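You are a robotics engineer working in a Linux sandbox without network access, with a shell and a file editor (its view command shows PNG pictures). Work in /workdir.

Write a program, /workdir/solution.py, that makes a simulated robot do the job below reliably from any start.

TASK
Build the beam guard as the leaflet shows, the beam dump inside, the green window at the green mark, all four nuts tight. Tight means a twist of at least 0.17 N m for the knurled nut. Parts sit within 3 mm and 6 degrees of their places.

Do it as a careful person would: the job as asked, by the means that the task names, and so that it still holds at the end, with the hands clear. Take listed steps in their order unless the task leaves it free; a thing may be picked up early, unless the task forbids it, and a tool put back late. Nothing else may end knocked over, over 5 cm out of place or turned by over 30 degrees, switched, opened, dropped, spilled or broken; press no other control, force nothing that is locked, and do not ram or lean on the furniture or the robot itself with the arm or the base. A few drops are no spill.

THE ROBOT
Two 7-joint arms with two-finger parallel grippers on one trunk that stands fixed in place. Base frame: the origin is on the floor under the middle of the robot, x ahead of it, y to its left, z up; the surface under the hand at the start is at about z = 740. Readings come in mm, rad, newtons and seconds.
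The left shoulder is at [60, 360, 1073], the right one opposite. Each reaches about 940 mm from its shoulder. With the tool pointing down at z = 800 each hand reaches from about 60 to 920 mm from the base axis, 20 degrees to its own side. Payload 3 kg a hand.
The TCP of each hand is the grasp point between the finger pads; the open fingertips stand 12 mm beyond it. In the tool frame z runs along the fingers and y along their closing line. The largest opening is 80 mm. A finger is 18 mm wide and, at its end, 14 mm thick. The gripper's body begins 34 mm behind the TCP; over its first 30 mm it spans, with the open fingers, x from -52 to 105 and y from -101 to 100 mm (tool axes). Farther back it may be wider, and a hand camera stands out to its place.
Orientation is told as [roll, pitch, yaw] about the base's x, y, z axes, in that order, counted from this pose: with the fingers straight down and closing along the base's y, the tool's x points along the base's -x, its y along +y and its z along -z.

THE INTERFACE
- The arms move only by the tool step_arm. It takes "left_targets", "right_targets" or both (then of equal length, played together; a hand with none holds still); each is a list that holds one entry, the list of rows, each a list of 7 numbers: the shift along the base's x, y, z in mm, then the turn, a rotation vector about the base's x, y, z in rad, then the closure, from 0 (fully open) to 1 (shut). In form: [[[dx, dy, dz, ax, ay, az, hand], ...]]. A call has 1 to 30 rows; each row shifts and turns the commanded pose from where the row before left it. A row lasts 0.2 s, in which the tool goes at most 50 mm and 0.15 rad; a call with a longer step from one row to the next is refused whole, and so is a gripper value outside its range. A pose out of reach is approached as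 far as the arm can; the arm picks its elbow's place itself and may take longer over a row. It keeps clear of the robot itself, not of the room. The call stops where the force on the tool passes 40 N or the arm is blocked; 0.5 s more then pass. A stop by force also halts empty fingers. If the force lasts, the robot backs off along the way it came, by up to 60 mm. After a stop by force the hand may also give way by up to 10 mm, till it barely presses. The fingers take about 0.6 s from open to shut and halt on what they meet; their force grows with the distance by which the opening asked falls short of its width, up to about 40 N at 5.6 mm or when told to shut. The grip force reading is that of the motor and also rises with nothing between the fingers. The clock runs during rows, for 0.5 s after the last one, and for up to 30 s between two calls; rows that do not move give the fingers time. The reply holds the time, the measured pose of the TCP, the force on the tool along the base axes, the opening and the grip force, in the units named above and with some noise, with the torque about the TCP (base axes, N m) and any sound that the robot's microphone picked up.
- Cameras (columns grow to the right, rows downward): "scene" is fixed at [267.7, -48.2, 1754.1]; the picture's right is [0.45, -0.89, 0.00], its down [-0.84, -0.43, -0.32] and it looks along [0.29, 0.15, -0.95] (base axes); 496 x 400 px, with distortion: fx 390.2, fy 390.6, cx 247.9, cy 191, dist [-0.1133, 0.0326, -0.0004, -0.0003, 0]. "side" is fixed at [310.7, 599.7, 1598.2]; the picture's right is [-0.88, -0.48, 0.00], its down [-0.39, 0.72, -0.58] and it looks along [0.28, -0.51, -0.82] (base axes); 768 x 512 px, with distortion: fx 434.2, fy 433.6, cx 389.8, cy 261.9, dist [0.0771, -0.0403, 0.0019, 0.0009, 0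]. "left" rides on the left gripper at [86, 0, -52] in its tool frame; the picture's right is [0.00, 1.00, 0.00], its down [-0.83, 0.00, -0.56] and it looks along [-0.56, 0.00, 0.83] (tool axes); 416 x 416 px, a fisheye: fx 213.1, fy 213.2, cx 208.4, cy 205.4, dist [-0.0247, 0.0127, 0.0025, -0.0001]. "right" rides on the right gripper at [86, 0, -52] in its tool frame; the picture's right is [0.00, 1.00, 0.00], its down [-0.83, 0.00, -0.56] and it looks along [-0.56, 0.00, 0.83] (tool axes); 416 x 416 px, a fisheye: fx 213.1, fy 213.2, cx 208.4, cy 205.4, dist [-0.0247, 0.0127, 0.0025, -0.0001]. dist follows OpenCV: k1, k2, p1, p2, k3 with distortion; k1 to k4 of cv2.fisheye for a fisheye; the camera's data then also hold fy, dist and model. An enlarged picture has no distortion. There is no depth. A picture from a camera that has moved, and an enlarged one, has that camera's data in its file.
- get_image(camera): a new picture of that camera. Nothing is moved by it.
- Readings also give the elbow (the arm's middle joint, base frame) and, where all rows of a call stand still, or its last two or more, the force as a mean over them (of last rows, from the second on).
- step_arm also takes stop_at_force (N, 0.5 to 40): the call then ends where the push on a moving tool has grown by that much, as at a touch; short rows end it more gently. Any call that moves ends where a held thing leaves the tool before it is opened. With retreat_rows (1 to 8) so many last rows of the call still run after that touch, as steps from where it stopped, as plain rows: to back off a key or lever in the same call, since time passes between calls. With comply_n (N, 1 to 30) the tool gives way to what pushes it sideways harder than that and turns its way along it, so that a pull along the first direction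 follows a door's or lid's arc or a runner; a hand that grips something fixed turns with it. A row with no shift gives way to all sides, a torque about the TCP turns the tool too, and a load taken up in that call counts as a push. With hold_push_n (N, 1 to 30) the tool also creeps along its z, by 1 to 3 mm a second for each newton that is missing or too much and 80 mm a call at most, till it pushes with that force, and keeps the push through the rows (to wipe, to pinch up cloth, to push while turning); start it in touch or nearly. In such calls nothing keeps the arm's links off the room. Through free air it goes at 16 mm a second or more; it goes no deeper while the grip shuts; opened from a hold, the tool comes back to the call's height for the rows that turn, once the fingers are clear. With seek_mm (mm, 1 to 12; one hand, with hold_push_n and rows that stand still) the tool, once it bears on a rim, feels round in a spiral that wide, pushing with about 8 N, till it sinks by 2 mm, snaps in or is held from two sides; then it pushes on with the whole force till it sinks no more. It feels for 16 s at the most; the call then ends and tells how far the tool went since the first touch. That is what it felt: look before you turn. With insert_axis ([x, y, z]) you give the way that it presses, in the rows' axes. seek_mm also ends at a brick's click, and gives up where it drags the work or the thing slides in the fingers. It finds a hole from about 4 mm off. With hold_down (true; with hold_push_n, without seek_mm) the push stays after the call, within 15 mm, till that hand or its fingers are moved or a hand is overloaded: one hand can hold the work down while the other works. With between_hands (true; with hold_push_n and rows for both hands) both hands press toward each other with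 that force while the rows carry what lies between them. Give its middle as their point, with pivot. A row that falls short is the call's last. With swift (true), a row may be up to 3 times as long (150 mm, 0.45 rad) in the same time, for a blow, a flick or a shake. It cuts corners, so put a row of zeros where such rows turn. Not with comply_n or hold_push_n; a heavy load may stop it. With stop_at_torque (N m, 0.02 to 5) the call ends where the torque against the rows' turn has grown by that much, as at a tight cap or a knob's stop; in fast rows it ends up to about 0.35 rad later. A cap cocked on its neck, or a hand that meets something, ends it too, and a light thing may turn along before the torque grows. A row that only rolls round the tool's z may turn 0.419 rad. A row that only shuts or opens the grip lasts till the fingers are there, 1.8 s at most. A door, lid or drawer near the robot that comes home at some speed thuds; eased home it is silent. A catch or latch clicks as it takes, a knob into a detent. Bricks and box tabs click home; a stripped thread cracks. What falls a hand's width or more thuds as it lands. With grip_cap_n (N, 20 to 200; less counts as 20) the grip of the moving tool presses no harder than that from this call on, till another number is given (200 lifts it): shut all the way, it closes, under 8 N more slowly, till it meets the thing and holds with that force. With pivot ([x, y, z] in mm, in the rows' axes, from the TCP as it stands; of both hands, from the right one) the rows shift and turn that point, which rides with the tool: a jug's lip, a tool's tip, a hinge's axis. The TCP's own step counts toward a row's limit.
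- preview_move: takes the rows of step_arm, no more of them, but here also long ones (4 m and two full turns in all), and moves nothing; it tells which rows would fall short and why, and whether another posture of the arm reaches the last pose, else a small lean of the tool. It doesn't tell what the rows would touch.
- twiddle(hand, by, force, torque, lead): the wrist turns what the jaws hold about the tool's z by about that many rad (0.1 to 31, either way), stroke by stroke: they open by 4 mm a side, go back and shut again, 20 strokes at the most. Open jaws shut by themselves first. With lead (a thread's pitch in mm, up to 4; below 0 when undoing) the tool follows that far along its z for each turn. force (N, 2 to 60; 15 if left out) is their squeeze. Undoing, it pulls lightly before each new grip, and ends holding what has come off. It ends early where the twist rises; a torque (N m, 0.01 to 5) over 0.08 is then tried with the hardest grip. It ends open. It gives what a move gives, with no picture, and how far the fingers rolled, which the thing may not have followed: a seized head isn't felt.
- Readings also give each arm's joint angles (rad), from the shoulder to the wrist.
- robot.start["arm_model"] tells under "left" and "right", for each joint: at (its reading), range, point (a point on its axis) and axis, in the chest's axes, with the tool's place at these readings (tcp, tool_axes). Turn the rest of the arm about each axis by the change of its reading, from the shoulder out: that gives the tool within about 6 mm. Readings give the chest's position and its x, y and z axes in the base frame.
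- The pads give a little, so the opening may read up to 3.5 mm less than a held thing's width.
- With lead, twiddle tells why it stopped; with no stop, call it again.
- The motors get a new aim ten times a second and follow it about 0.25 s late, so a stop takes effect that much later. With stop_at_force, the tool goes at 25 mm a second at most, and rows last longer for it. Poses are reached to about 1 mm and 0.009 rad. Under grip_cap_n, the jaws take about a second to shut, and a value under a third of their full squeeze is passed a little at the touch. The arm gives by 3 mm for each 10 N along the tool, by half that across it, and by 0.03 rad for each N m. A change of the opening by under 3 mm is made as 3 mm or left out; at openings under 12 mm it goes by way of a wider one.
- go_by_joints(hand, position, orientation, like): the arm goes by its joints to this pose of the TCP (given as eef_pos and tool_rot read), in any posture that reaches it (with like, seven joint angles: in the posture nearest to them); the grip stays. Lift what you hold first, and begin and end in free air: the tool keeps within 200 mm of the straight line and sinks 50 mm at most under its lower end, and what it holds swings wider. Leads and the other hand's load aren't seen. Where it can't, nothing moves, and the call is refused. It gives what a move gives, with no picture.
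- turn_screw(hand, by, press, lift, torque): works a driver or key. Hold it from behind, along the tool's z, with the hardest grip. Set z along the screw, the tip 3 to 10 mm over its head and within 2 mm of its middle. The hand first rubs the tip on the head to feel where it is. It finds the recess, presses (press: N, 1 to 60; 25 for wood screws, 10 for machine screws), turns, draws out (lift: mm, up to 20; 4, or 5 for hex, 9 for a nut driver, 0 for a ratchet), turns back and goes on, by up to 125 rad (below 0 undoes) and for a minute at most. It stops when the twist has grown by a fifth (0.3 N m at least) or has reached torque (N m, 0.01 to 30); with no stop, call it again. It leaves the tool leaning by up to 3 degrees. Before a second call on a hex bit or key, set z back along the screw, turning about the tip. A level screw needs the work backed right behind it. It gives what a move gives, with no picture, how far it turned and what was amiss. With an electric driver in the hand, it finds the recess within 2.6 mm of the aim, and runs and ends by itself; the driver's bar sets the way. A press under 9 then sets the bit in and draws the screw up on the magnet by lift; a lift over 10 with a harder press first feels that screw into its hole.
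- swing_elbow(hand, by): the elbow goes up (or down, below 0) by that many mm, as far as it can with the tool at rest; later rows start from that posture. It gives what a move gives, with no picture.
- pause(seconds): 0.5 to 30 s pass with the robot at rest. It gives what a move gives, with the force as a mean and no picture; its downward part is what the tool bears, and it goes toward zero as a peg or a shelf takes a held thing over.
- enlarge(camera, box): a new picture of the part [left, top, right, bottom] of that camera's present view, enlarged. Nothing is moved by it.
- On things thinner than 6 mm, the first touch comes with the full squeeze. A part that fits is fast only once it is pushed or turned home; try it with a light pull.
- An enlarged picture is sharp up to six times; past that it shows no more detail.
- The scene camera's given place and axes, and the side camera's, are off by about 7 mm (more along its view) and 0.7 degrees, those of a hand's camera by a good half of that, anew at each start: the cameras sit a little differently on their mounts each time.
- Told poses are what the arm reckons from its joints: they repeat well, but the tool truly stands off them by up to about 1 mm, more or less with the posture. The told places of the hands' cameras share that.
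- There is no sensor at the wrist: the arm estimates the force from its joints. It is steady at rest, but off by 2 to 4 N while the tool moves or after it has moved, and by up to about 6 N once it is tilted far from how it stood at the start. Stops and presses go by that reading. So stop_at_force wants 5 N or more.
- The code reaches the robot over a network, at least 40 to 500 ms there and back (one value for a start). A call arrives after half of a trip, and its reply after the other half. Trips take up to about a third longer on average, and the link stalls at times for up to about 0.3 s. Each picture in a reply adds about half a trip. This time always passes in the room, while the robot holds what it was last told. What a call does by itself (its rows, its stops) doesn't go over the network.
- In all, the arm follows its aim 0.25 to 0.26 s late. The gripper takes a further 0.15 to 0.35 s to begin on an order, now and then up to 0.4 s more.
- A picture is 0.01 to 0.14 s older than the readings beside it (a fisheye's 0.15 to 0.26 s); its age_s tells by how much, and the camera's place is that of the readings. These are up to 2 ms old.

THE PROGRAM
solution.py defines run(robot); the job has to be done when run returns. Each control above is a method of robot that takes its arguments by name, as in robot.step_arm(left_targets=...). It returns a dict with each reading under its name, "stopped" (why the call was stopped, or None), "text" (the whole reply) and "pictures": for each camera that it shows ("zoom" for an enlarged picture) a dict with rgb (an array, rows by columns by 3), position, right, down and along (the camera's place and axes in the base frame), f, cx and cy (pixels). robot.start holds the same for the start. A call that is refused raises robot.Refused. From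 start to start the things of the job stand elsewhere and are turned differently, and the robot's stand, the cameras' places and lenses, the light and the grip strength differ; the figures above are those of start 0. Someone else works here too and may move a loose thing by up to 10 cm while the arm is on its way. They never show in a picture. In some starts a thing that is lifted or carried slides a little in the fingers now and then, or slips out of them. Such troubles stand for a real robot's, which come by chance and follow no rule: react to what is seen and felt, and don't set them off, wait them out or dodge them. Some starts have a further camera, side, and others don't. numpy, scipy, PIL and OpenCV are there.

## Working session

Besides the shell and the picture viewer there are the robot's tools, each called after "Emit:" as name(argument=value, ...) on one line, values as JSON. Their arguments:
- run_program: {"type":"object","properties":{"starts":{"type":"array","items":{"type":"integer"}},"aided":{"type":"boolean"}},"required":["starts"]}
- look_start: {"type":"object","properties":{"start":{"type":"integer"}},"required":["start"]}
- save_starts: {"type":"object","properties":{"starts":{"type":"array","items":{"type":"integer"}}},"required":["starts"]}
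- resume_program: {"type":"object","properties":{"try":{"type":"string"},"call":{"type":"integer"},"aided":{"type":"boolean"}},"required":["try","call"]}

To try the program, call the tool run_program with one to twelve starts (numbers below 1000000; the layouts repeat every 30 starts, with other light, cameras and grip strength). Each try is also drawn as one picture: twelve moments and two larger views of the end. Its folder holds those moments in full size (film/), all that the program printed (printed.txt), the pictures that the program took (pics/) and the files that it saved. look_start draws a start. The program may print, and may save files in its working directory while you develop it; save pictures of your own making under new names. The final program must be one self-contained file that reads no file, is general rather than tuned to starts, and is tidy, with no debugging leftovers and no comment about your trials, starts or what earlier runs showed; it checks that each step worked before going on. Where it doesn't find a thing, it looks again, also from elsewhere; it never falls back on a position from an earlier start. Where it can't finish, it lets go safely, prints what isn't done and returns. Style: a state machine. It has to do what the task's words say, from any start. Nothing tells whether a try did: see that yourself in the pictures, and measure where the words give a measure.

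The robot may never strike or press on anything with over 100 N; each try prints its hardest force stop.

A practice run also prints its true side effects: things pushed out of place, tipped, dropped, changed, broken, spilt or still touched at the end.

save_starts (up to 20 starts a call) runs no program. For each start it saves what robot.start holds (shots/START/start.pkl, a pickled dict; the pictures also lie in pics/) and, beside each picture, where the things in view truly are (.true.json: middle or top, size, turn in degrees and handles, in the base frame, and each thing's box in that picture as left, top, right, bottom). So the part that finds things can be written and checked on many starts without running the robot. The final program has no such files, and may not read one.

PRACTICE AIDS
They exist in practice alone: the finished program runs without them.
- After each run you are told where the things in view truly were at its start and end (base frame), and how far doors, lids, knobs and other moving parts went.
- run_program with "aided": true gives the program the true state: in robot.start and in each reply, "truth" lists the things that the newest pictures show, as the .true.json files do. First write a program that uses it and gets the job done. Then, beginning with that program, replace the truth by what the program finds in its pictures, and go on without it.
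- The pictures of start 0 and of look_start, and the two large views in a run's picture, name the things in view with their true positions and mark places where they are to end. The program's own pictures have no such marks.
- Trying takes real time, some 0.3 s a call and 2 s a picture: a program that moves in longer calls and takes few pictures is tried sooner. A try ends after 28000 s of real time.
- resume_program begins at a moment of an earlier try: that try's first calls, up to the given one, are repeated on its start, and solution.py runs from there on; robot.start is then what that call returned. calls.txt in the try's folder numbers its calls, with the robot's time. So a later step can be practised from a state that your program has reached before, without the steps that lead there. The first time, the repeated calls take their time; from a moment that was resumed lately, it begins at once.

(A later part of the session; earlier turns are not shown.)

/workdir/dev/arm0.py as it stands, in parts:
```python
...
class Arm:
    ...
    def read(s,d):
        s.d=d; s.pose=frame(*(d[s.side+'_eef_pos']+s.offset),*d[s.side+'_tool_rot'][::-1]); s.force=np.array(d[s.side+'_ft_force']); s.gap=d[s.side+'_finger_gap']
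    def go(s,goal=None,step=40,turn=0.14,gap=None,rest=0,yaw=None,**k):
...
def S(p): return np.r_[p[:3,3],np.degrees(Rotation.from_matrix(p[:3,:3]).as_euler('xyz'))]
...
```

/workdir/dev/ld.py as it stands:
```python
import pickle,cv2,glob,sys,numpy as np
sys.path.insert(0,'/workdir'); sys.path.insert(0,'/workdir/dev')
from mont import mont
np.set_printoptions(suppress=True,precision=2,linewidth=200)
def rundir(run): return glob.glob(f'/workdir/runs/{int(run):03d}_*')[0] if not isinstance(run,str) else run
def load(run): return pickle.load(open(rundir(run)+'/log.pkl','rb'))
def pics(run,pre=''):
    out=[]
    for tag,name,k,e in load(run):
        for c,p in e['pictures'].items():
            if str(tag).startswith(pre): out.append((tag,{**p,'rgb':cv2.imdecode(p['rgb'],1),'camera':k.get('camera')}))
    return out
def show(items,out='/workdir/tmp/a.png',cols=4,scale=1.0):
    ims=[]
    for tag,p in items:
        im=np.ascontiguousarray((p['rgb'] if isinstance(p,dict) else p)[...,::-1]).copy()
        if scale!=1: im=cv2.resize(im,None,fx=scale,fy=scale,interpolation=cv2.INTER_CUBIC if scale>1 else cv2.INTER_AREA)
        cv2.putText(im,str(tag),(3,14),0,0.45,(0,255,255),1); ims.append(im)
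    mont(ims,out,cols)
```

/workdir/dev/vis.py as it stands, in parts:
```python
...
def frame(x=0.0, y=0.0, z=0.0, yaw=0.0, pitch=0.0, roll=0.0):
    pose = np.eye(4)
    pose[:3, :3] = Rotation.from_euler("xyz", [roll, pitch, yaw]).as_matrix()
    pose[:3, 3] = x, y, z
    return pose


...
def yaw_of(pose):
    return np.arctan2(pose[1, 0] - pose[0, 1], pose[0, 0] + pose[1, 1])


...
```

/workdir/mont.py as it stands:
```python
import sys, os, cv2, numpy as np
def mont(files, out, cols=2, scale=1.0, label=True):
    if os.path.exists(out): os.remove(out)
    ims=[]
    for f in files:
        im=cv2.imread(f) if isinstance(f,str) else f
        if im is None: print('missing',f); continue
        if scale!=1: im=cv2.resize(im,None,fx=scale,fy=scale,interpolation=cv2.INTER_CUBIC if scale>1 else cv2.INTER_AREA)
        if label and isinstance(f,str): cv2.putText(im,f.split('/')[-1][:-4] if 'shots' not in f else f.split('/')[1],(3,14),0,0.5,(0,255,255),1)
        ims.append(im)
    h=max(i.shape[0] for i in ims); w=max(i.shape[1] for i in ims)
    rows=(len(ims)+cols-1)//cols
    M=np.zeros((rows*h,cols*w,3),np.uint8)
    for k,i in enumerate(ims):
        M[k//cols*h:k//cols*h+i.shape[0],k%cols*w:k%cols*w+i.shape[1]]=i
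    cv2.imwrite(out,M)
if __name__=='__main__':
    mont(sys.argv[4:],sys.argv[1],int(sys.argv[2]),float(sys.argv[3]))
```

Emit:
resume_program(try="010_start0", call=270, aided=true)

```text
start 0: the program ran to its end; ended at 555 s after 50 calls; force stops 0; side effects: guard nut is still touched; picture: runs/012_start0/film.png
truly, at the start (base frame, mm): guard base middle [590.0, 39.0, 809.0], turned -87.0 degrees; beam dump middle [663.0, 267.0, 758.0], turned -107.0 degrees; guard panel middle [660.0, -135.0, 798.0], turned -90.0 degrees; guard panel middle [534.0, -135.0, 798.0], turned -90.0 degrees; guard panel middle [618.0, -135.0, 798.0], turned -90.0 degrees; laser window middle [576.0, -135.0, 798.0], turned -90.0 degrees; slotted post middle [633.0, -252.0, 795.0], turned -58.0 degrees; slotted post middle [390.0, -141.0, 795.0], turned -40.0 degrees; slotted post middle [455.0, -65.0, 795.0], turned 148.0 degrees; slotted post middle [751.0, 254.0, 795.0], turned -40.0 degrees; guard roof middle [416.0, 331.0, 755.0], turned 18.0 degrees; knurled nut middle [337.0, 162.0, 747.0], turned -78.0 degrees; knurled nut middle [445.0, 121.0, 755.0], turned -97.0 degrees; knurled nut middle [363.0, 37.0, 747.0], turned 69.0 degrees; knurled nut middle [368.0, -51.0, 747.0], turned 153.0 degrees; end stop middle [567.0, -330.0, 767.0], turned 0.0 degrees
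truly, at the end (base frame, mm): guard base middle [589.0, 40.0, 809.0], turned -87.0 degrees; guard panel middle [593.0, -22.0, 806.0], turned -177.0 degrees; guard panel middle [586.0, 102.0, 806.0], turned -177.0 degrees; laser window middle [528.0, 36.0, 806.0], turned -86.0 degrees; slotted post middle [531.0, -25.0, 804.0], turned 3.0 degrees; slotted post middle [524.0, 99.0, 804.0], turned -176.0 degrees; slotted post middle [648.0, 105.0, 804.0], turned 3.0 degrees; guard roof middle [590.0, 40.0, 874.0], turned 3.0 degrees; knurled nut middle [524.0, 98.0, 871.0], turned -82.0 degrees; knurled nut middle [445.0, 121.0, 755.0], turned -97.0 degrees; knurled nut middle [363.0, 37.0, 747.0], turned 69.0 degrees; knurled nut middle [368.0, -51.0, 747.0], turned 153.0 degrees; nut board middle [443.0, 100.0, 747.0], turned -97.0 degrees; panel rack middle [597.0, -135.0, 753.0], turned -90.0 degrees; spacer sleeve middle [390.0, -480.0, 761.0], turned -90.0 degrees; spacer sleeve middle [390.0, -520.0, 761.0], turned -90.0 degrees
turn None [523.98  98.44 878.62 -71.1 ] [-0.3  1.3  2.1] 0.16 24.0 [-87.0, -104.0]
22 turn None [523.88  98.44 878.52 -75.69] [-0.1 -0.8 -0.4] -0.02 24.0 [-87.0, -108.0]
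23 turn None [523.88  98.44 878.52 -80.79] [ 0.   0.1 -0.2] 0.07 24.0 [-87.0, -112.0]
24 turn None [523.88  98.64 878.52 -85.89] [-0.7  0.7  0.9] 0.16 24.0 [-87.0, -112.0]
25 turn None [523.88  98.54 878.52 -91.1 ] [0.7 0.1 0.8] 0.23 23.8 [-87.0, -113.0]
26 turn None [523.88  98.64 878.62 -96.09] [-2.3  1.6  3.2] -0.03 23.5 [-87.0, -113.0]
27 turn None [ 523.98   98.84  878.52 -100.78] [-3.3  3.9  0.9] 0.12 23.5 [-87.0, -114.0]
28 turn None [ 523.88   98.54  878.52 -105.88] [-4.8  4.5  0.8] 0.16 23.5 [-87.0, -118.0]
29 open None [ 523.88   97.84  878.92 -106.4 ] [0.5 1.1 0.7] -0.16 39.6 [-87.0, -118.0]
31 at None [523.92  97.73 878.96   8.08] [-0.6  0.8 -0.6] -0.03 39.6 [-87.0, -118.0]
32 shut None [523.62  98.43 878.86   8.19] [-1.7  3.7  1.2] 0.16 24.0 [-87.0, -118.0]
33 turn None [523.72  98.33 878.86   5.79] [-2.6  3.3  0.6] 0.09 24.0 [-87.0, -118.0]
34 turn None [523.72  98.33 878.86   2.92] [-2.1  3.6 -0.1] 0.22 24.0 [-87.0, -119.0]
35 turn None [523.92  98.33 878.86  -0.29] [-2.3  4.   0.8] 0.06 24.0 [-87.0, -119.0]
36 turn None [524.22  98.43 878.76  -3.38] [-1.2  2.1 -0.7] 0.02 24.0 [-87.0, -119.0]
37 turn None [524.52  98.43 878.66  -6.47] [-1.2  1.4  2.8] 0.03 23.8 [-87.0, -119.0]
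38 turn None [524.22  98.43 878.56  -9.68] [-1.5  0.9 -0.3] -0.14 23.5 [-87.0, -119.0]
39 back None [524.22  98.53 878.56  -6.88] [-0.4  0.9  1.1] -0.3 23.5 [-87.0, -116.0]
40 back None [524.22  98.53 878.56  -4.01] [-2.6  1.4  2. ] -0.3 23.5 [-87.0, -113.0]
41 back None [524.22  98.53 878.56  -0.69] [-5.   4.7  4.2] -0.15 23.5 [-87.0, -110.0]
42 back None [524.22  98.53 878.56   2.18] [-1.4  4.   0.3] -0.18 23.5 [-87.0, -107.0]
43 back None [524.22  98.53 878.56   5.39] [-2.6  5.9  1.3] 0.02 23.5 [-87.0, -104.0]
44 back None [524.22  98.63 878.56   8.71] [-1.9  2.9  0.9] -0.19 23.5 [-87.0, -101.0]
45 back None [524.22  98.63 878.56  11.4 ] [-0.9  4.2  0.6] -0.19 23.5 [-87.0, -98.0]
46 back None [524.22  98.63 878.56  14.67] [1.1 4.5 0.1] -0.18 23.5 [-87.0, -95.0]
47 back None [524.22  98.63 878.56  17.7 ] [-1.3  6.   1.4] -0.12 23.5 [-87.0, -91.0]
48 back None [524.12  98.73 878.56  20.4 ] [-2.6  5.8  3. ] -0.11 23.5 [-87.0, -89.0]
49 back None [524.12  98.73 878.66  23.55] [-2.9  5.6  2.4] -0.07 23.5 [-87.0, -86.0]
50 back None [524.12  98.73 878.66  26.59] [-1.9  7.3  1.3] -0.16 23.5 [-87.0, -82.0]
```

```bash
cd /workdir; head -28 runs/012_start0/printed.txt
```

```text
4 at None [523.9   98.7  879.    63.77] [-0.8  0.4  0.5] 0.05 40.8 [-87.0, 30.0]
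6 shut None [523.98  98.64 878.92  63.77] [ 0.7 -0.4  0.3] 0.07 24.0 [-87.0, 30.0]
7 turn None [523.98  98.64 878.82  43.89] [-1.6  1.1  2. ] 0.07 24.0 [-87.0, 11.0]
8 turn None [523.98  98.54 878.82  24.18] [-0.7  0.2  0.4] -0.05 24.0 [-87.0, -9.0]
9 turn None [523.98  98.54 878.72   4.01] [-0.9  1.6  0.9] -0.06 24.0 [-87.0, -29.0]
10 turn None [523.98  98.44 878.72 -16.33] [-1.1 -0.3  1.5] 0.02 24.0 [-87.0, -50.0]
11 turn None [523.98  98.44 878.72 -21.2 ] [-1.   0.6  1. ] 0.09 24.0 [-87.0, -55.0]
12 turn None [523.98  98.44 878.62 -25.9 ] [-0.4 -0.1  1.2] 0.18 24.0 [-87.0, -59.0]
13 turn None [523.98  98.44 878.62 -31.11] [ 0.2  0.9 -0.3] 0.01 24.0 [-87.0, -64.0]
14 turn None [523.98  98.44 878.62 -35.81] [0.3 1.1 0.5] 0.02 24.0 [-87.0, -69.0]
15 turn None [523.98  98.44 878.62 -40.91] [ 0.1 -0.1 -0.2] 0.16 24.0 [-87.0, -74.0]
16 turn None [523.88  98.44 878.62 -46.01] [-0.8  1.3  1.3] -0.03 24.0 [-87.0, -79.0]
17 turn None [523.88  98.44 878.62 -50.94] [ 1.7 -0.5  1.2] 0.02 24.0 [-87.0, -84.0]
18 turn None [523.88  98.44 878.62 -55.92] [-0.9  0.6  0.7] 0.13 24.0 [-87.0, -89.0]
19 turn None [523.88  98.44 878.62 -60.79] [-0.5 -0.1  1.3] 0.09 24.0 [-87.0, -94.0]
20 turn None [523.98  98.44 878.62 -65.78] [0.5 1.1 0.1] 0.05 24.0 [-87.0, -99.0]
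21 turn None [523.98  98.44 878.62 -71.1 ] [-0.3  1.3  2.1] 0.16 24.0 [-87.0, -104.0]
22 turn None [523.88  98.44 878.52 -75.69] [-0.1 -0.8 -0.4] -0.02 24.0 [-87.0, -108.0]
23 turn None [523.88  98.44 878.52 -80.79] [ 0.   0.1 -0.2] 0.07 24.0 [-87.0, -112.0]
24 turn None [523.88  98.64 878.52 -85.89] [-0.7  0.7  0.9] 0.16 24.0 [-87.0, -112.0]
25 turn None [523.88  98.54 878.52 -91.1 ] [0.7 0.1 0.8] 0.23 23.8 [-87.0, -113.0]
26 turn None [523.88  98.64 878.62 -96.09] [-2.3  1.6  3.2] -0.03 23.5 [-87.0, -113.0]
27 turn None [ 523.98   98.84  878.52 -100.78] [-3.3  3.9  0.9] 0.12 23.5 [-87.0, -114.0]
28 turn None [ 523.88   98.54  878.52 -105.88] [-4.8  4.5  0.8] 0.16 23.5 [-87.0, -118.0]
29 open None [ 523.88   97.84  878.92 -106.4 ] [0.5 1.1 0.7] -0.16 39.6 [-87.0, -118.0]
31 at None [523.92  97.73 878.96   8.08] [-0.6  0.8 -0.6] -0.03 39.6 [-87.0, -118.0]
32 shut None [523.62  98.43 878.86   8.19] [-1.7  3.7  1.2] 0.16 24.0 [-87.0, -118.0]
33 turn None [523.72  98.33 878.86   5.79] [-2.6  3.3  0.6] 0.09 24.0 [-87.0, -118.0]
```

```bash
cd /workdir; cat > dev/p2.py <<'E'
def main(robot):
    L=Arm(robot,'left'); L.closure=0.5
    def rep(a,d,t): print(robot.n,t,d['time_s'],str(d['stopped'])[:60],S(a.pose)[[2,5]],d[a.side+'_wrist_torque'][2],a.gap, [(t['yaw']) for t in robot.truth or [] if t['centre'][2]>800 and t['name'] in('knurled nut','guard base')],d.get('fingers rolled'),d.get('strokes'),[l for l in d['text'].split('\n') if 'sound' in l or 'crack' in l or 'heard' in l])
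    for y in (3.5,5.5,7.4):
        g=frame(524.0,98.2,881,y); L.go(g)
    g=frame(523.9,98.3,878.5,7.4)
    for tq in (.05,.08,.12,.16,.2):
        L.go(gap=36,rest=2); L.go(g,rest=2); L.go(gap=0,rest=3)
        rep(L,L.go(g@frame(yaw=-.3),turn=.05,stop_at_torque=tq),f'free {tq}')
    L.go(gap=36,rest=2); L.go(g,rest=2); L.go(gap=0,rest=3)
    rep(L,L.go(g@frame(yaw=-1.8),turn=.1,stop_at_torque=.2),f'seat')
    for tq in (.15,.2,.25,.3,.4,.5,.7):
        L.go(gap=36,rest=2); L.go(g,rest=2); L.go(gap=0,rest=3)
        rep(L,L.go(g@frame(yaw=-.5),turn=.05,stop_at_torque=tq),f'seated {tq}')
    for tq in (.2,.3,.4,.5,.7,1.0):
        L.go(gap=36,rest=2); L.go(frame(523.9,98.3,878.5,yaw_of(L.aim)),rest=2)
        d=robot.twiddle(hand='left',by=3,lead=1.0,torque=tq); L.read(d); L.aim=L.pose.copy(); rep(L,d,f'tw {tq}')
E
cat dev/vis.py dev/arm0.py dev/p2.py > solution.py
```

```text
(no output)
```

Emit:
resume_program(try="010_start0", call=270, aided=true)

```text
start 0: the program ran to its end; ended at 717 s after 73 calls; force stops 0; side effects: none; picture: runs/013_start0/film.png
truly, at the start (base frame, mm): guard base middle [590.0, 39.0, 809.0], turned -87.0 degrees; beam dump middle [663.0, 267.0, 758.0], turned -107.0 degrees; guard panel middle [660.0, -135.0, 798.0], turned -90.0 degrees; guard panel middle [534.0, -135.0, 798.0], turned -90.0 degrees; guard panel middle [618.0, -135.0, 798.0], turned -90.0 degrees; laser window middle [576.0, -135.0, 798.0], turned -90.0 degrees; slotted post middle [633.0, -252.0, 795.0], turned -58.0 degrees; slotted post middle [390.0, -141.0, 795.0], turned -40.0 degrees; slotted post middle [455.0, -65.0, 795.0], turned 148.0 degrees; slotted post middle [751.0, 254.0, 795.0], turned -40.0 degrees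; guard roof middle [416.0, 331.0, 755.0], turned 18.0 degrees; knurled nut middle [337.0, 162.0, 747.0], turned -78.0 degrees; knurled nut middle [445.0, 121.0, 755.0], turned -97.0 degrees; knurled nut middle [363.0, 37.0, 747.0], turned 69.0 degrees; knurled nut middle [368.0, -51.0, 747.0], turned 153.0 degrees; end stop middle [567.0, -330.0, 767.0], turned 0.0 degrees
truly, at the end (base frame, mm): guard base middle [585.0, 43.0, 809.0], turned -87.0 degrees; guard panel middle [588.0, -19.0, 806.0], turned -177.0 degrees; guard panel middle [581.0, 104.0, 806.0], turned -177.0 degrees; laser window middle [523.0, 38.0, 806.0], turned -87.0 degrees; slotted post middle [526.0, -22.0, 804.0], turned 2.0 degrees; slotted post middle [520.0, 102.0, 804.0], turned -177.0 degrees; slotted post middle [644.0, 107.0, 804.0], turned 3.0 degrees; guard roof middle [585.0, 42.0, 874.0], turned 3.0 degrees; knurled nut middle [520.0, 102.0, 871.0], turned -128.0 degrees; knurled nut middle [445.0, 121.0, 755.0], turned -97.0 degrees; knurled nut middle [363.0, 37.0, 747.0], turned 69.0 degrees; knurled nut middle [368.0, -51.0, 747.0], turned 153.0 degrees; nut board middle [443.0, 100.0, 747.0], turned -97.0 degrees; panel rack middle [597.0, -135.0, 753.0], turned -90.0 degrees; spacer sleeve middle [390.0, -480.0, 761.0], turned -90.0 degrees; spacer sleeve middle [390.0, -520.0, 761.0], turned -90.0 degrees
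7 free 0.05 494.5 stopped in row 6 (left hand): the torque grew by the amount  [879.    52.94] -0.05 24.0 [-87.0, 19.0] None None []
11 free 0.08 500.4 stopped in row 4 (left hand): the torque grew by the amount  [878.9  58.5] 0.19 23.5 [-87.0, 14.0] None None []
15 free 0.12 506.4 None [878.8   46.81] 0.02 23.5 [-87.0, -3.0] None None []
19 free 0.16 514.3 None [878.6   46.93] -0.03 23.8 [-87.0, -20.0] None None []
23 free 0.2 520.9 None [878.4   46.47] -0.07 23.8 [-87.0, -37.0] None None []
27 seat 528.2 stopped in row 8 (left hand): the torque grew by the amount  [878.3   28.02] -0.05 23.5 [-87.0, -74.0] None None []
31 seated 0.15 534.3 stopped in row 3 (left hand): the torque grew by the amount  [878.3   61.42] -0.09 23.5 [-87.0, -76.0] None None []
35 seated 0.2 540.7 stopped in row 4 (left hand): the torque grew by the amount  [878.2   55.98] -0.05 23.5 [-87.0, -84.0] None None []
39 seated 0.25 547.5 stopped in row 6 (left hand): the torque grew by the amount  [878.3   53.23] 0.0 24.0 [-87.0, -94.0] None None []
43 seated 0.3 553.3 stopped in row 3 (left hand): the torque grew by the amount  [878.3   59.53] -0.11 23.8 [-86.0, -99.0] None None []
47 seated 0.4 561.2 stopped in row 9 (left hand): the torque grew by the amount  [878.2   44.52] -0.04 23.5 [-86.0, -118.0] None None []
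51 seated 0.5 569.2 stopped in row 9 (left hand): the torque grew by the amount  [878.1   45.72] -0.13 23.5 [-86.0, -119.0] None None []
55 seated 0.7 578.5 None [878.2   36.38] 0.5 23.5 [-86.0, -125.0] None None []
58 tw 0.2 594.8 the twist at the wrist rose to the torque asked for [878.6    5.61] -0.11 37.9 [-86.0, -125.0] 0.384 2 []
61 tw 0.3 616.5 None [ 879.3  -174.41] -0.12 37.9 [-87.0, -126.0] 3.002 3 []
64 tw 0.4 636.6 None [879.  133.9] -0.22 38.2 [-87.0, -126.0] 3.002 2 []
67 tw 0.5 664.0 None [880.4  142.09] -0.16 37.4 [-87.0, -127.0] 3.002 3 []
70 tw 0.7 690.9 None [878.9 149.6] -0.14 38.2 [-87.0, -127.0] 3.002 3 []
73 tw 1.0 717.3 None [879.2  157.33] -0.02 37.9 [-87.0, -128.0] 3.002 3 []
```

```bash
cd /workdir
ls shots/0 shots/0/pics; python3 mont.py tmp/a.png 6 0.66 $(for i in $(seq 0 29); do ls shots/$i/pics/*scene.png; done)
```

```text
shots/0:
pics
start.pkl

shots/0/pics:
000_left.json
000_left.png
000_left.true.json
000_right.json
000_right.png
000_right.true.json
000_scene.json
000_scene.png
000_scene.true.json
000_side.json
000_side.png
000_side.true.json
```

View /workdir/tmp/a.png

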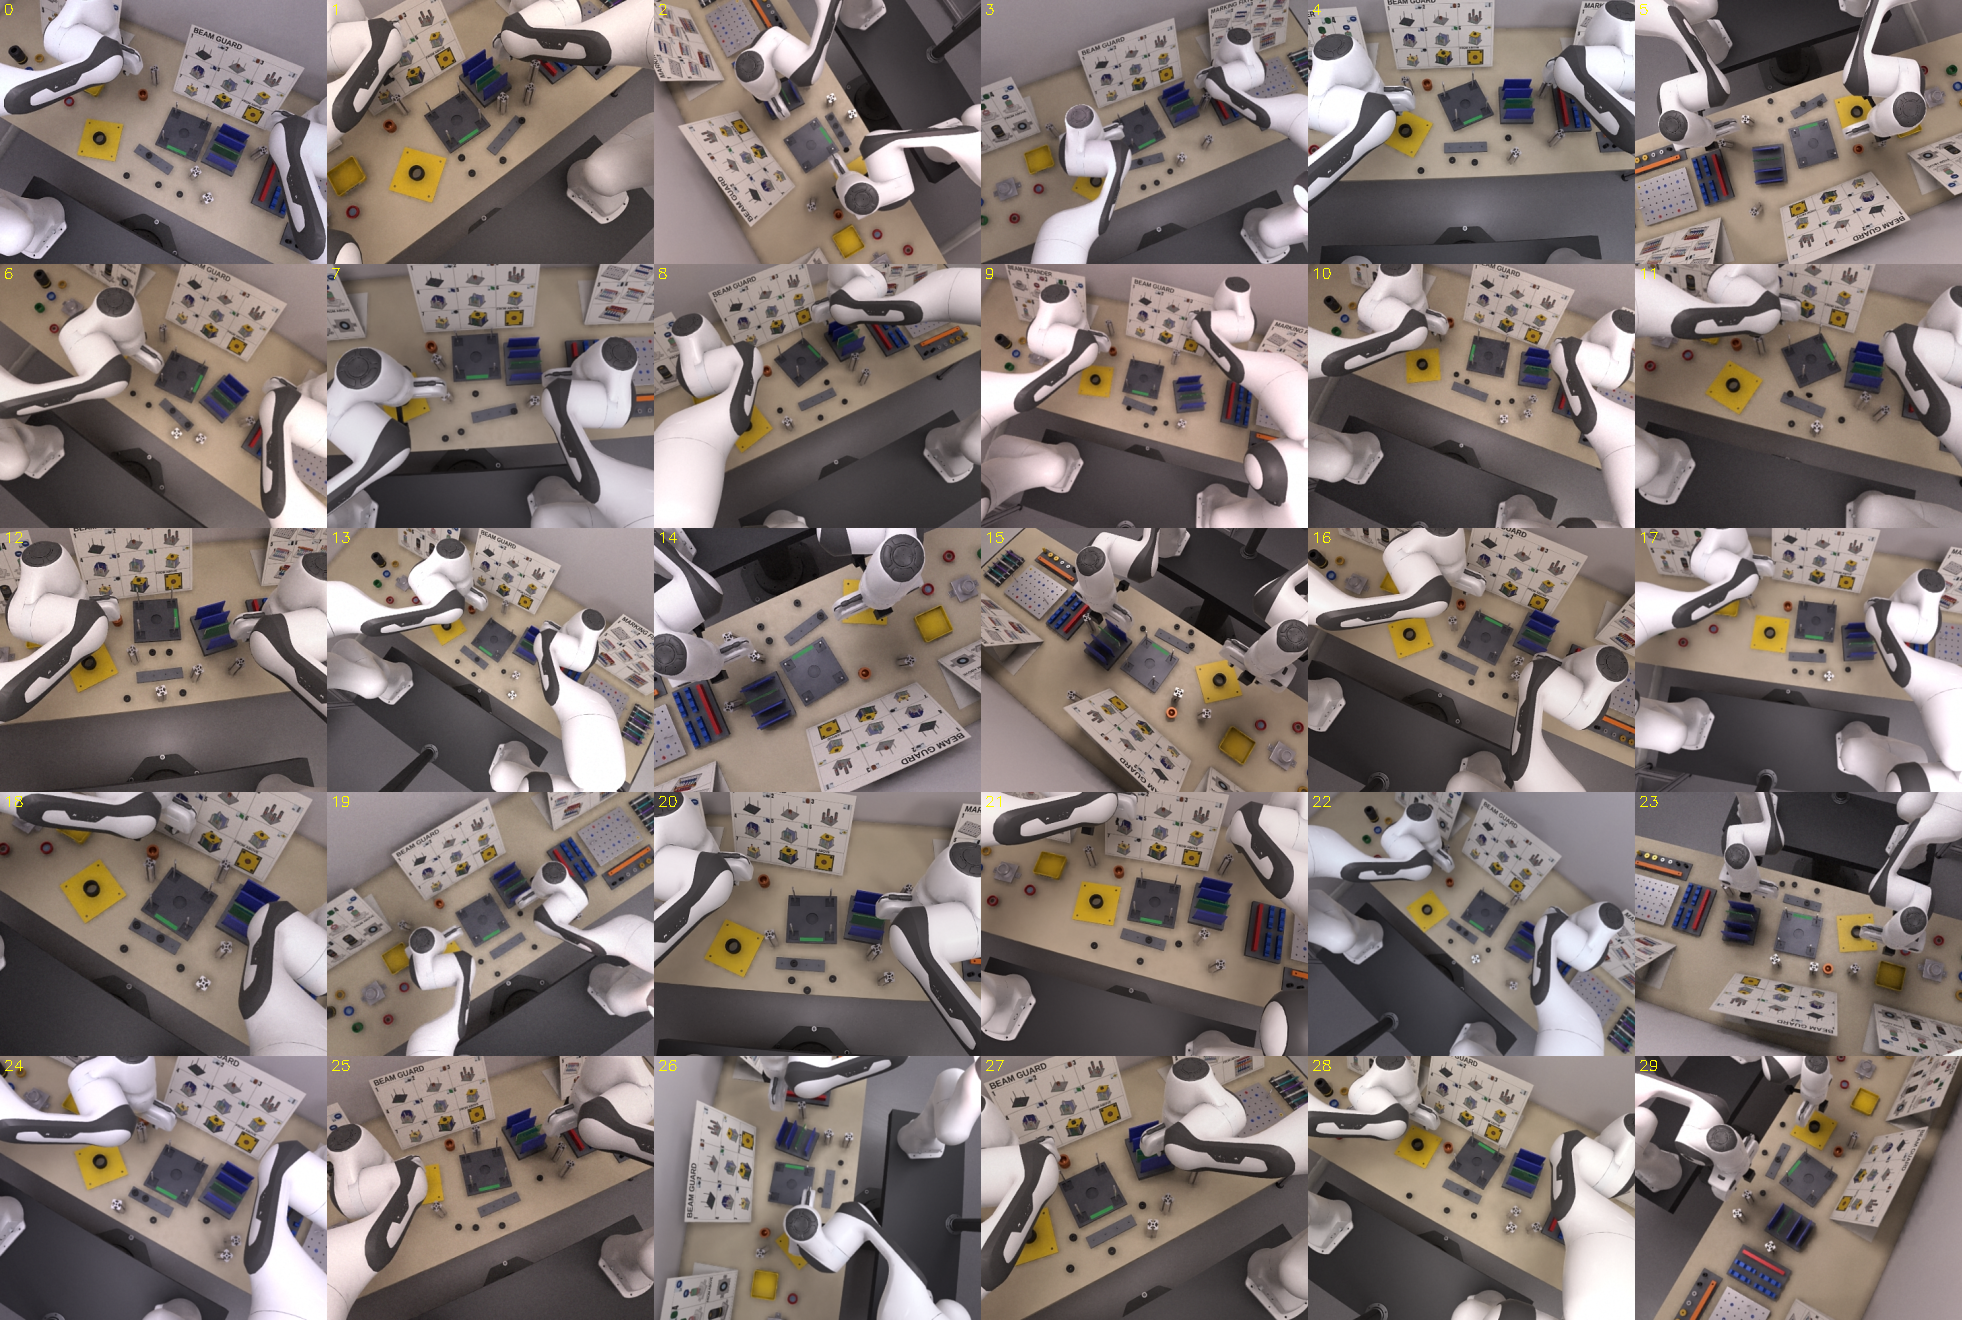

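```bash
cd /workdir; cat > dev/tr.py <<'E'
import json,glob,numpy as np
def truth(i):
    out={}
    for f in sorted(glob.glob(f'/workdir/shots/{i}/pics/*.true.json')):
        d=json.load(open(f)); d=d if isinstance(d,list) else next(v for v in d.values() if isinstance(v,list))
        for t in d: out[(t['name'],tuple(t.get('centre',t.get('top'))))]=t
    return list(out.values())
E
cd dev; python3 -c "
from tr import *
import collections
S=collections.defaultdict(list)
for i in range(30):
    for t in truth(i): S[t['name']].append((i,t))
for n,l in S.items():
    c=np.array([t['centre'] for i,t in l]); print(n,len(l),set(tuple(t['size']) for i,t in l) if len(set(tuple(t['size']) for i,t in l))<4 else l[0][1]['size'],c.min(0),c.max(0))
for i in range(30):
    T=truth(i); print(i,[(t['name'][:12],*map(int,t['centre'][:2]),int(t['yaw'])) for t in T if 'leafl' in t['name'] or 'guard base' in t['name'] or 'rack' in t['name'] or 'card' in t['name']])
"; cat ../shots/0/pics/000_scene.true.json | head -c 600
```

```text
guard base 30 {(176.0, 176.0, 139.0)} [ 492. -156.  809.] [730. 103. 809.]
beam dump 30 {(40.0, 40.0, 36.0)} [516.  -6. 758.] [785. 378. 758.]
guard panel 90 {(106.0, 5.0, 104.0)} [ 410. -345.  798.] [ 744. -107.  798.]
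laser window 30 {(106.0, 5.0, 104.0)} [ 452. -341.  798.] [ 660. -133.  798.]
slotted post 120 {(30.0, 30.0, 110.0)} [ 278. -458.  795.] [889. 338. 795.]
guard roof 30 {(158.0, 158.0, 31.0)} [339.  80. 755.] [604. 367. 755.]
knurled nut 120 {(25.0, 25.0, 14.0)} [ 283. -325.  747.] [599. 187. 756.]
end stop 13 {(180.0, 14.0, 38.0)} [ 517. -530.  767.] [ 667. -330.  767.]
panel rack 13 {(132.0, 160.0, 26.0)} [ 472. -313.  753.] [ 673. -134.  753.]
guard leaflet 1 {(420.0, 193.0, 265.0)} [825.  45. 873.] [825.  45. 873.]
scrap tray 1 {(110.0, 100.0, 25.0)} [617. 400. 752.] [617. 400. 752.]
nut board 2 {(166.0, 40.0, 15.0)} [412. -84. 747.] [459. -80. 747.]
0 [('guard base', 590, 39, -87)]
1 [('guard base', 506, -127, -91), ('panel rack', 569, -302, -89)]
2 [('guard base', 546, 67, -86), ('panel rack', 554, -175, -93)]
3 [('guard base', 634, -49, -84)]
4 [('guard base', 693, -34, -68)]
5 [('guard base', 616, -64, -93)]
6 [('guard base', 615, 62, 9)]
7 [('guard base', 581, -114, -90)]
8 [('guard base', 653, 9, 15), ('panel rack', 658, -214, -88)]
9 [('guard base', 523, 103, -88), ('guard leafle', 825, 45, -93)]
10 [('guard base', 652, 0, -171)]
11 [('guard base', 546, -30, 38)]
12 [('guard base', 730, -42, -3), ('panel rack', 654, -250, -79)]
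13 [('guard base', 494, 46, -93), ('panel rack', 570, -134, -88)]
14 [('guard base', 646, -52, -83), ('panel rack', 673, -234, -88)]
15 [('guard base', 600, -58, -90), ('panel rack', 644, -242, -92)]
16 [('guard base', 550, -156, 86)]
17 [('guard base', 546, -116, -89), ('panel rack', 472, -313, -79)]
18 [('guard base', 512, -89, -93)]
19 [('guard base', 565, -48, -92), ('panel rack', 625, -235, -90)]
20 [('guard base', 607, 22, -88), ('panel rack', 614, -167, -97)]
21 [('guard base', 522, -42, -86), ('panel rack', 558, -244, -89)]
22 [('guard base', 516, 0, -83)]
23 [('guard base', 550, -6, -86), ('panel rack', 577, -249, -83)]
24 [('guard base', 492, -112, -89)]
25 [('guard base', 560, -35, -100)]
26 [('guard base', 570, -76, -1)]
27 [('guard base', 557, 20, -90), ('panel rack', 595, -220, -100)]
28 [('guard base', 549, -42, 86)]
29 [('guard base', 611, -95, -99)]
{"time_s": 0.0, "things": [{"name": "guard base", "centre": [590.0, 39.0, 809.0], "size": [176.0, 176.0, 139.0], "yaw": -87.0, "tilt": 0, "foot_top_z": [740.0, 879.0], "box": [235, 153, 321, 246]}, {"name": "beam dump", "centre": [663.0, 267.0, 758.0], "size": [40.0, 40.0, 36.0], "yaw": -107.0, "tilt": 0, "foot_top_z": [740.0, 776.0], "box": [209, 134, 224, 154]}, {"name": "guard panel", "centre": [660.0, -135.0, 798.0], "size": [106.0, 5.0, 104.0], "yaw": -90.0, "tilt": 0, "foot_top_z": [746.0, 850.0], "box": [331, 186, 379, 216]}, {"name": "guard panel", "centre": [534.0, -135.0, 798.0], "si
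```

```bash
cd /workdir/dev; python3 -c "
from ld import *
P=pics('/workdir/runs/007_start15')
print([(t,p['rgb'].shape) for t,p in P])
show(P,cols=6,scale=0.78)
"
```

```text
[('raw left 436', (416, 416, 3)), ('survey left 436 0 0', (416, 416, 3)), ('survey left 436 0 1', (416, 416, 3)), ('survey left 436 1 0', (416, 416, 3)), ('survey left 436 1 1', (416, 416, 3)), ('raw right 436', (416, 416, 3)), ('survey right 436 0 0', (416, 416, 3)), ('survey right 436 0 1', (416, 416, 3)), ('survey right 436 1 0', (416, 416, 3)), ('survey right 436 1 1', (416, 416, 3)), ('raw left 680', (416, 416, 3)), ('survey left 680 0 0', (416, 416, 3)), ('survey left 680 0 1', (416, 416, 3)), ('survey left 680 1 0', (416, 416, 3)), ('survey left 680 1 1', (416, 416, 3)), ('raw right 680', (416, 416, 3)), ('survey right 680 0 0', (416, 416, 3)), ('survey right 680 0 1', (416, 416, 3)), ('survey right 680 1 0', (416, 416, 3)), ('survey right 680 1 1', (416, 416, 3)), ('scene', (400, 496, 3))]
```

View /workdir/tmp/a.png

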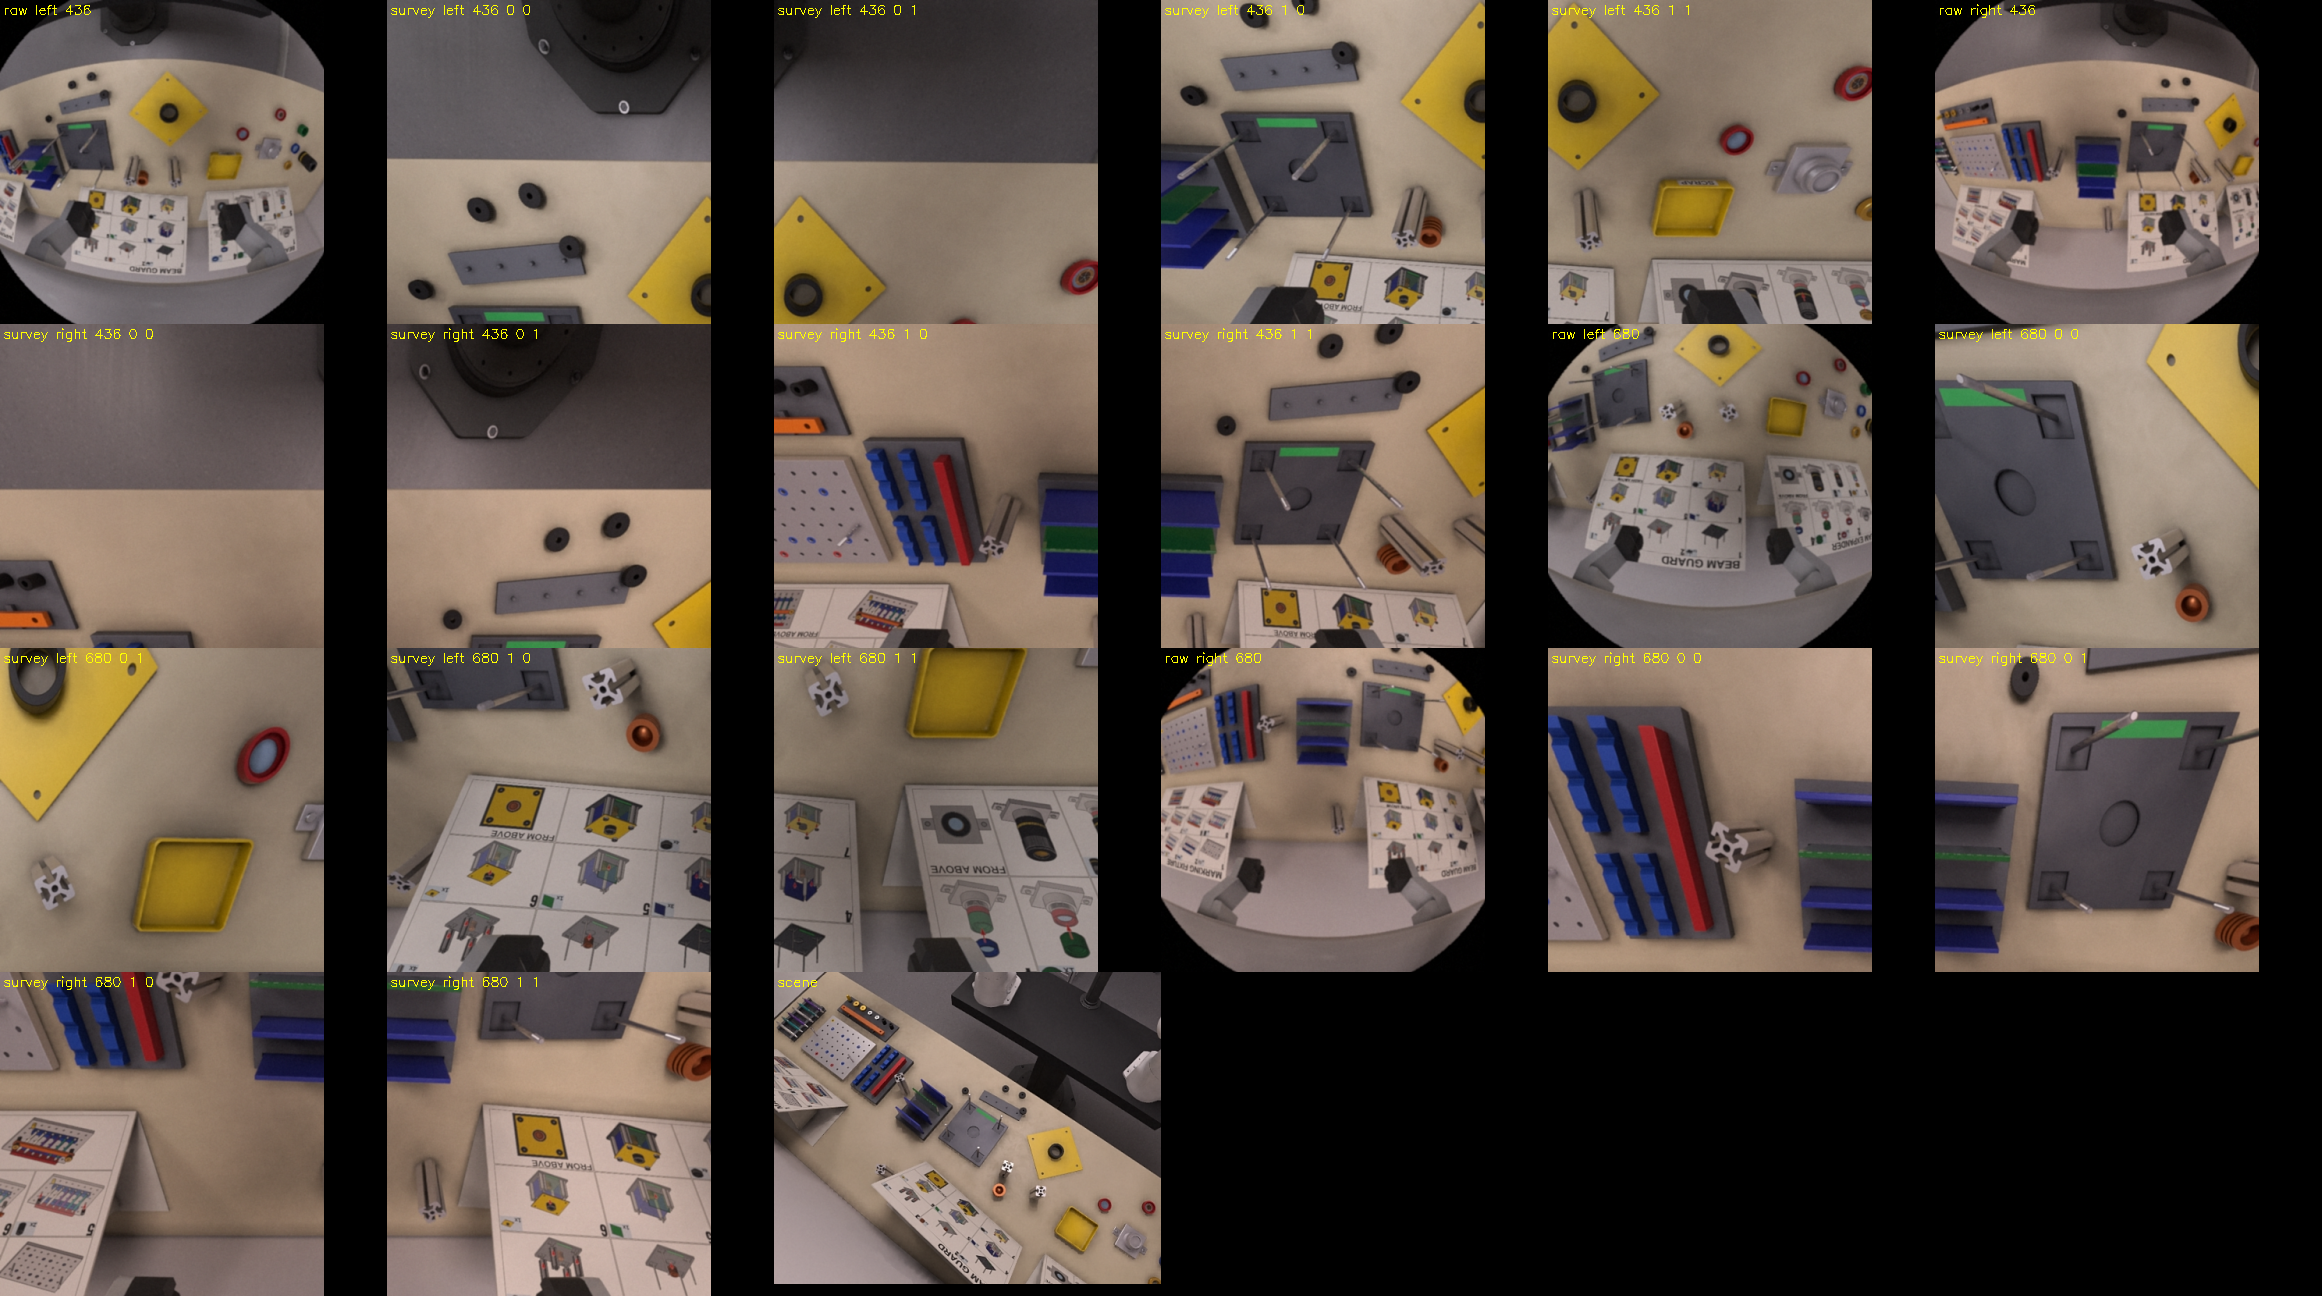

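```bash
cd /workdir/dev; python3 -c "
from ld import *
P=pics(6)
print([t for t,p in P])
Q=[(t,p) for t,p in P if 'hand' in str(t) or 'cross' in str(t) or p['camera'] in ('side','scene')]
show(Q[:8],cols=4,scale=1)
"
```

```text
['cal left 0', 'tip left 0 -1 -1', 'tip left 0 -1 1', 'tip left 0 1 -1', 'tip left 0 1 1', 'cal left 1', 'tip left 1 -1 -1', 'tip left 1 -1 1', 'tip left 1 1 -1', 'tip left 1 1 1', 'pocket left 1 -1', 'pocket left 1 1', 'centre left 1', 'cal left 2', 'cal left 3', 'tip left 3 -1 -1', 'tip left 3 -1 1', 'tip left 3 1 -1', 'tip left 3 1 1', 'cal left 4', 'cal left 5', 'tip left 5 -1 -1', 'tip left 5 -1 1', 'tip left 5 1 -1', 'tip left 5 1 1', 'pocket left 5 -1', 'pocket left 5 1', 'centre left 5', 'cal left 6', 'cal left 7', 'cal right 0', 'tip right 0 -1 -1', 'tip right 0 -1 1', 'tip right 0 1 -1', 'tip right 0 1 1', 'cal right 1', 'tip right 1 -1 -1', 'tip right 1 -1 1', 'tip right 1 1 -1', 'tip right 1 1 1', 'pocket right 1 -1', 'pocket right 1 1', 'centre right 1', 'cal right 2', 'cal right 3', 'tip right 3 -1 -1', 'tip right 3 -1 1', 'tip right 3 1 -1', 'tip right 3 1 1', 'cal right 4', 'cal right 5', 'tip right 5 -1 -1', 'tip right 5 -1 1', 'tip right 5 1 -1', 'tip right 5 1 1', 'pocket right 5 -1', 'pocket right 5 1', 'centre right 5', 'cal right 6', 'cal right 7', 'part beam dump 0 86', 'part beam dump 0 0', 'part slotted post 3 86', 'part slotted post 3 0', 'part guard roof 0 86', 'part ring 86', 'part hole 86', 'part guard roof 0 0', 'part ring 0', 'part hole 0', 'part knurled nut 0 86', 'part knurled nut 0 0', 'part knurled nut 1 86', 'part knurled nut 1 0', 'hand a', 'hand a zoom', 'hand b zoom', 'hand c zoom', 'hand own', 'hand d zoom']
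```

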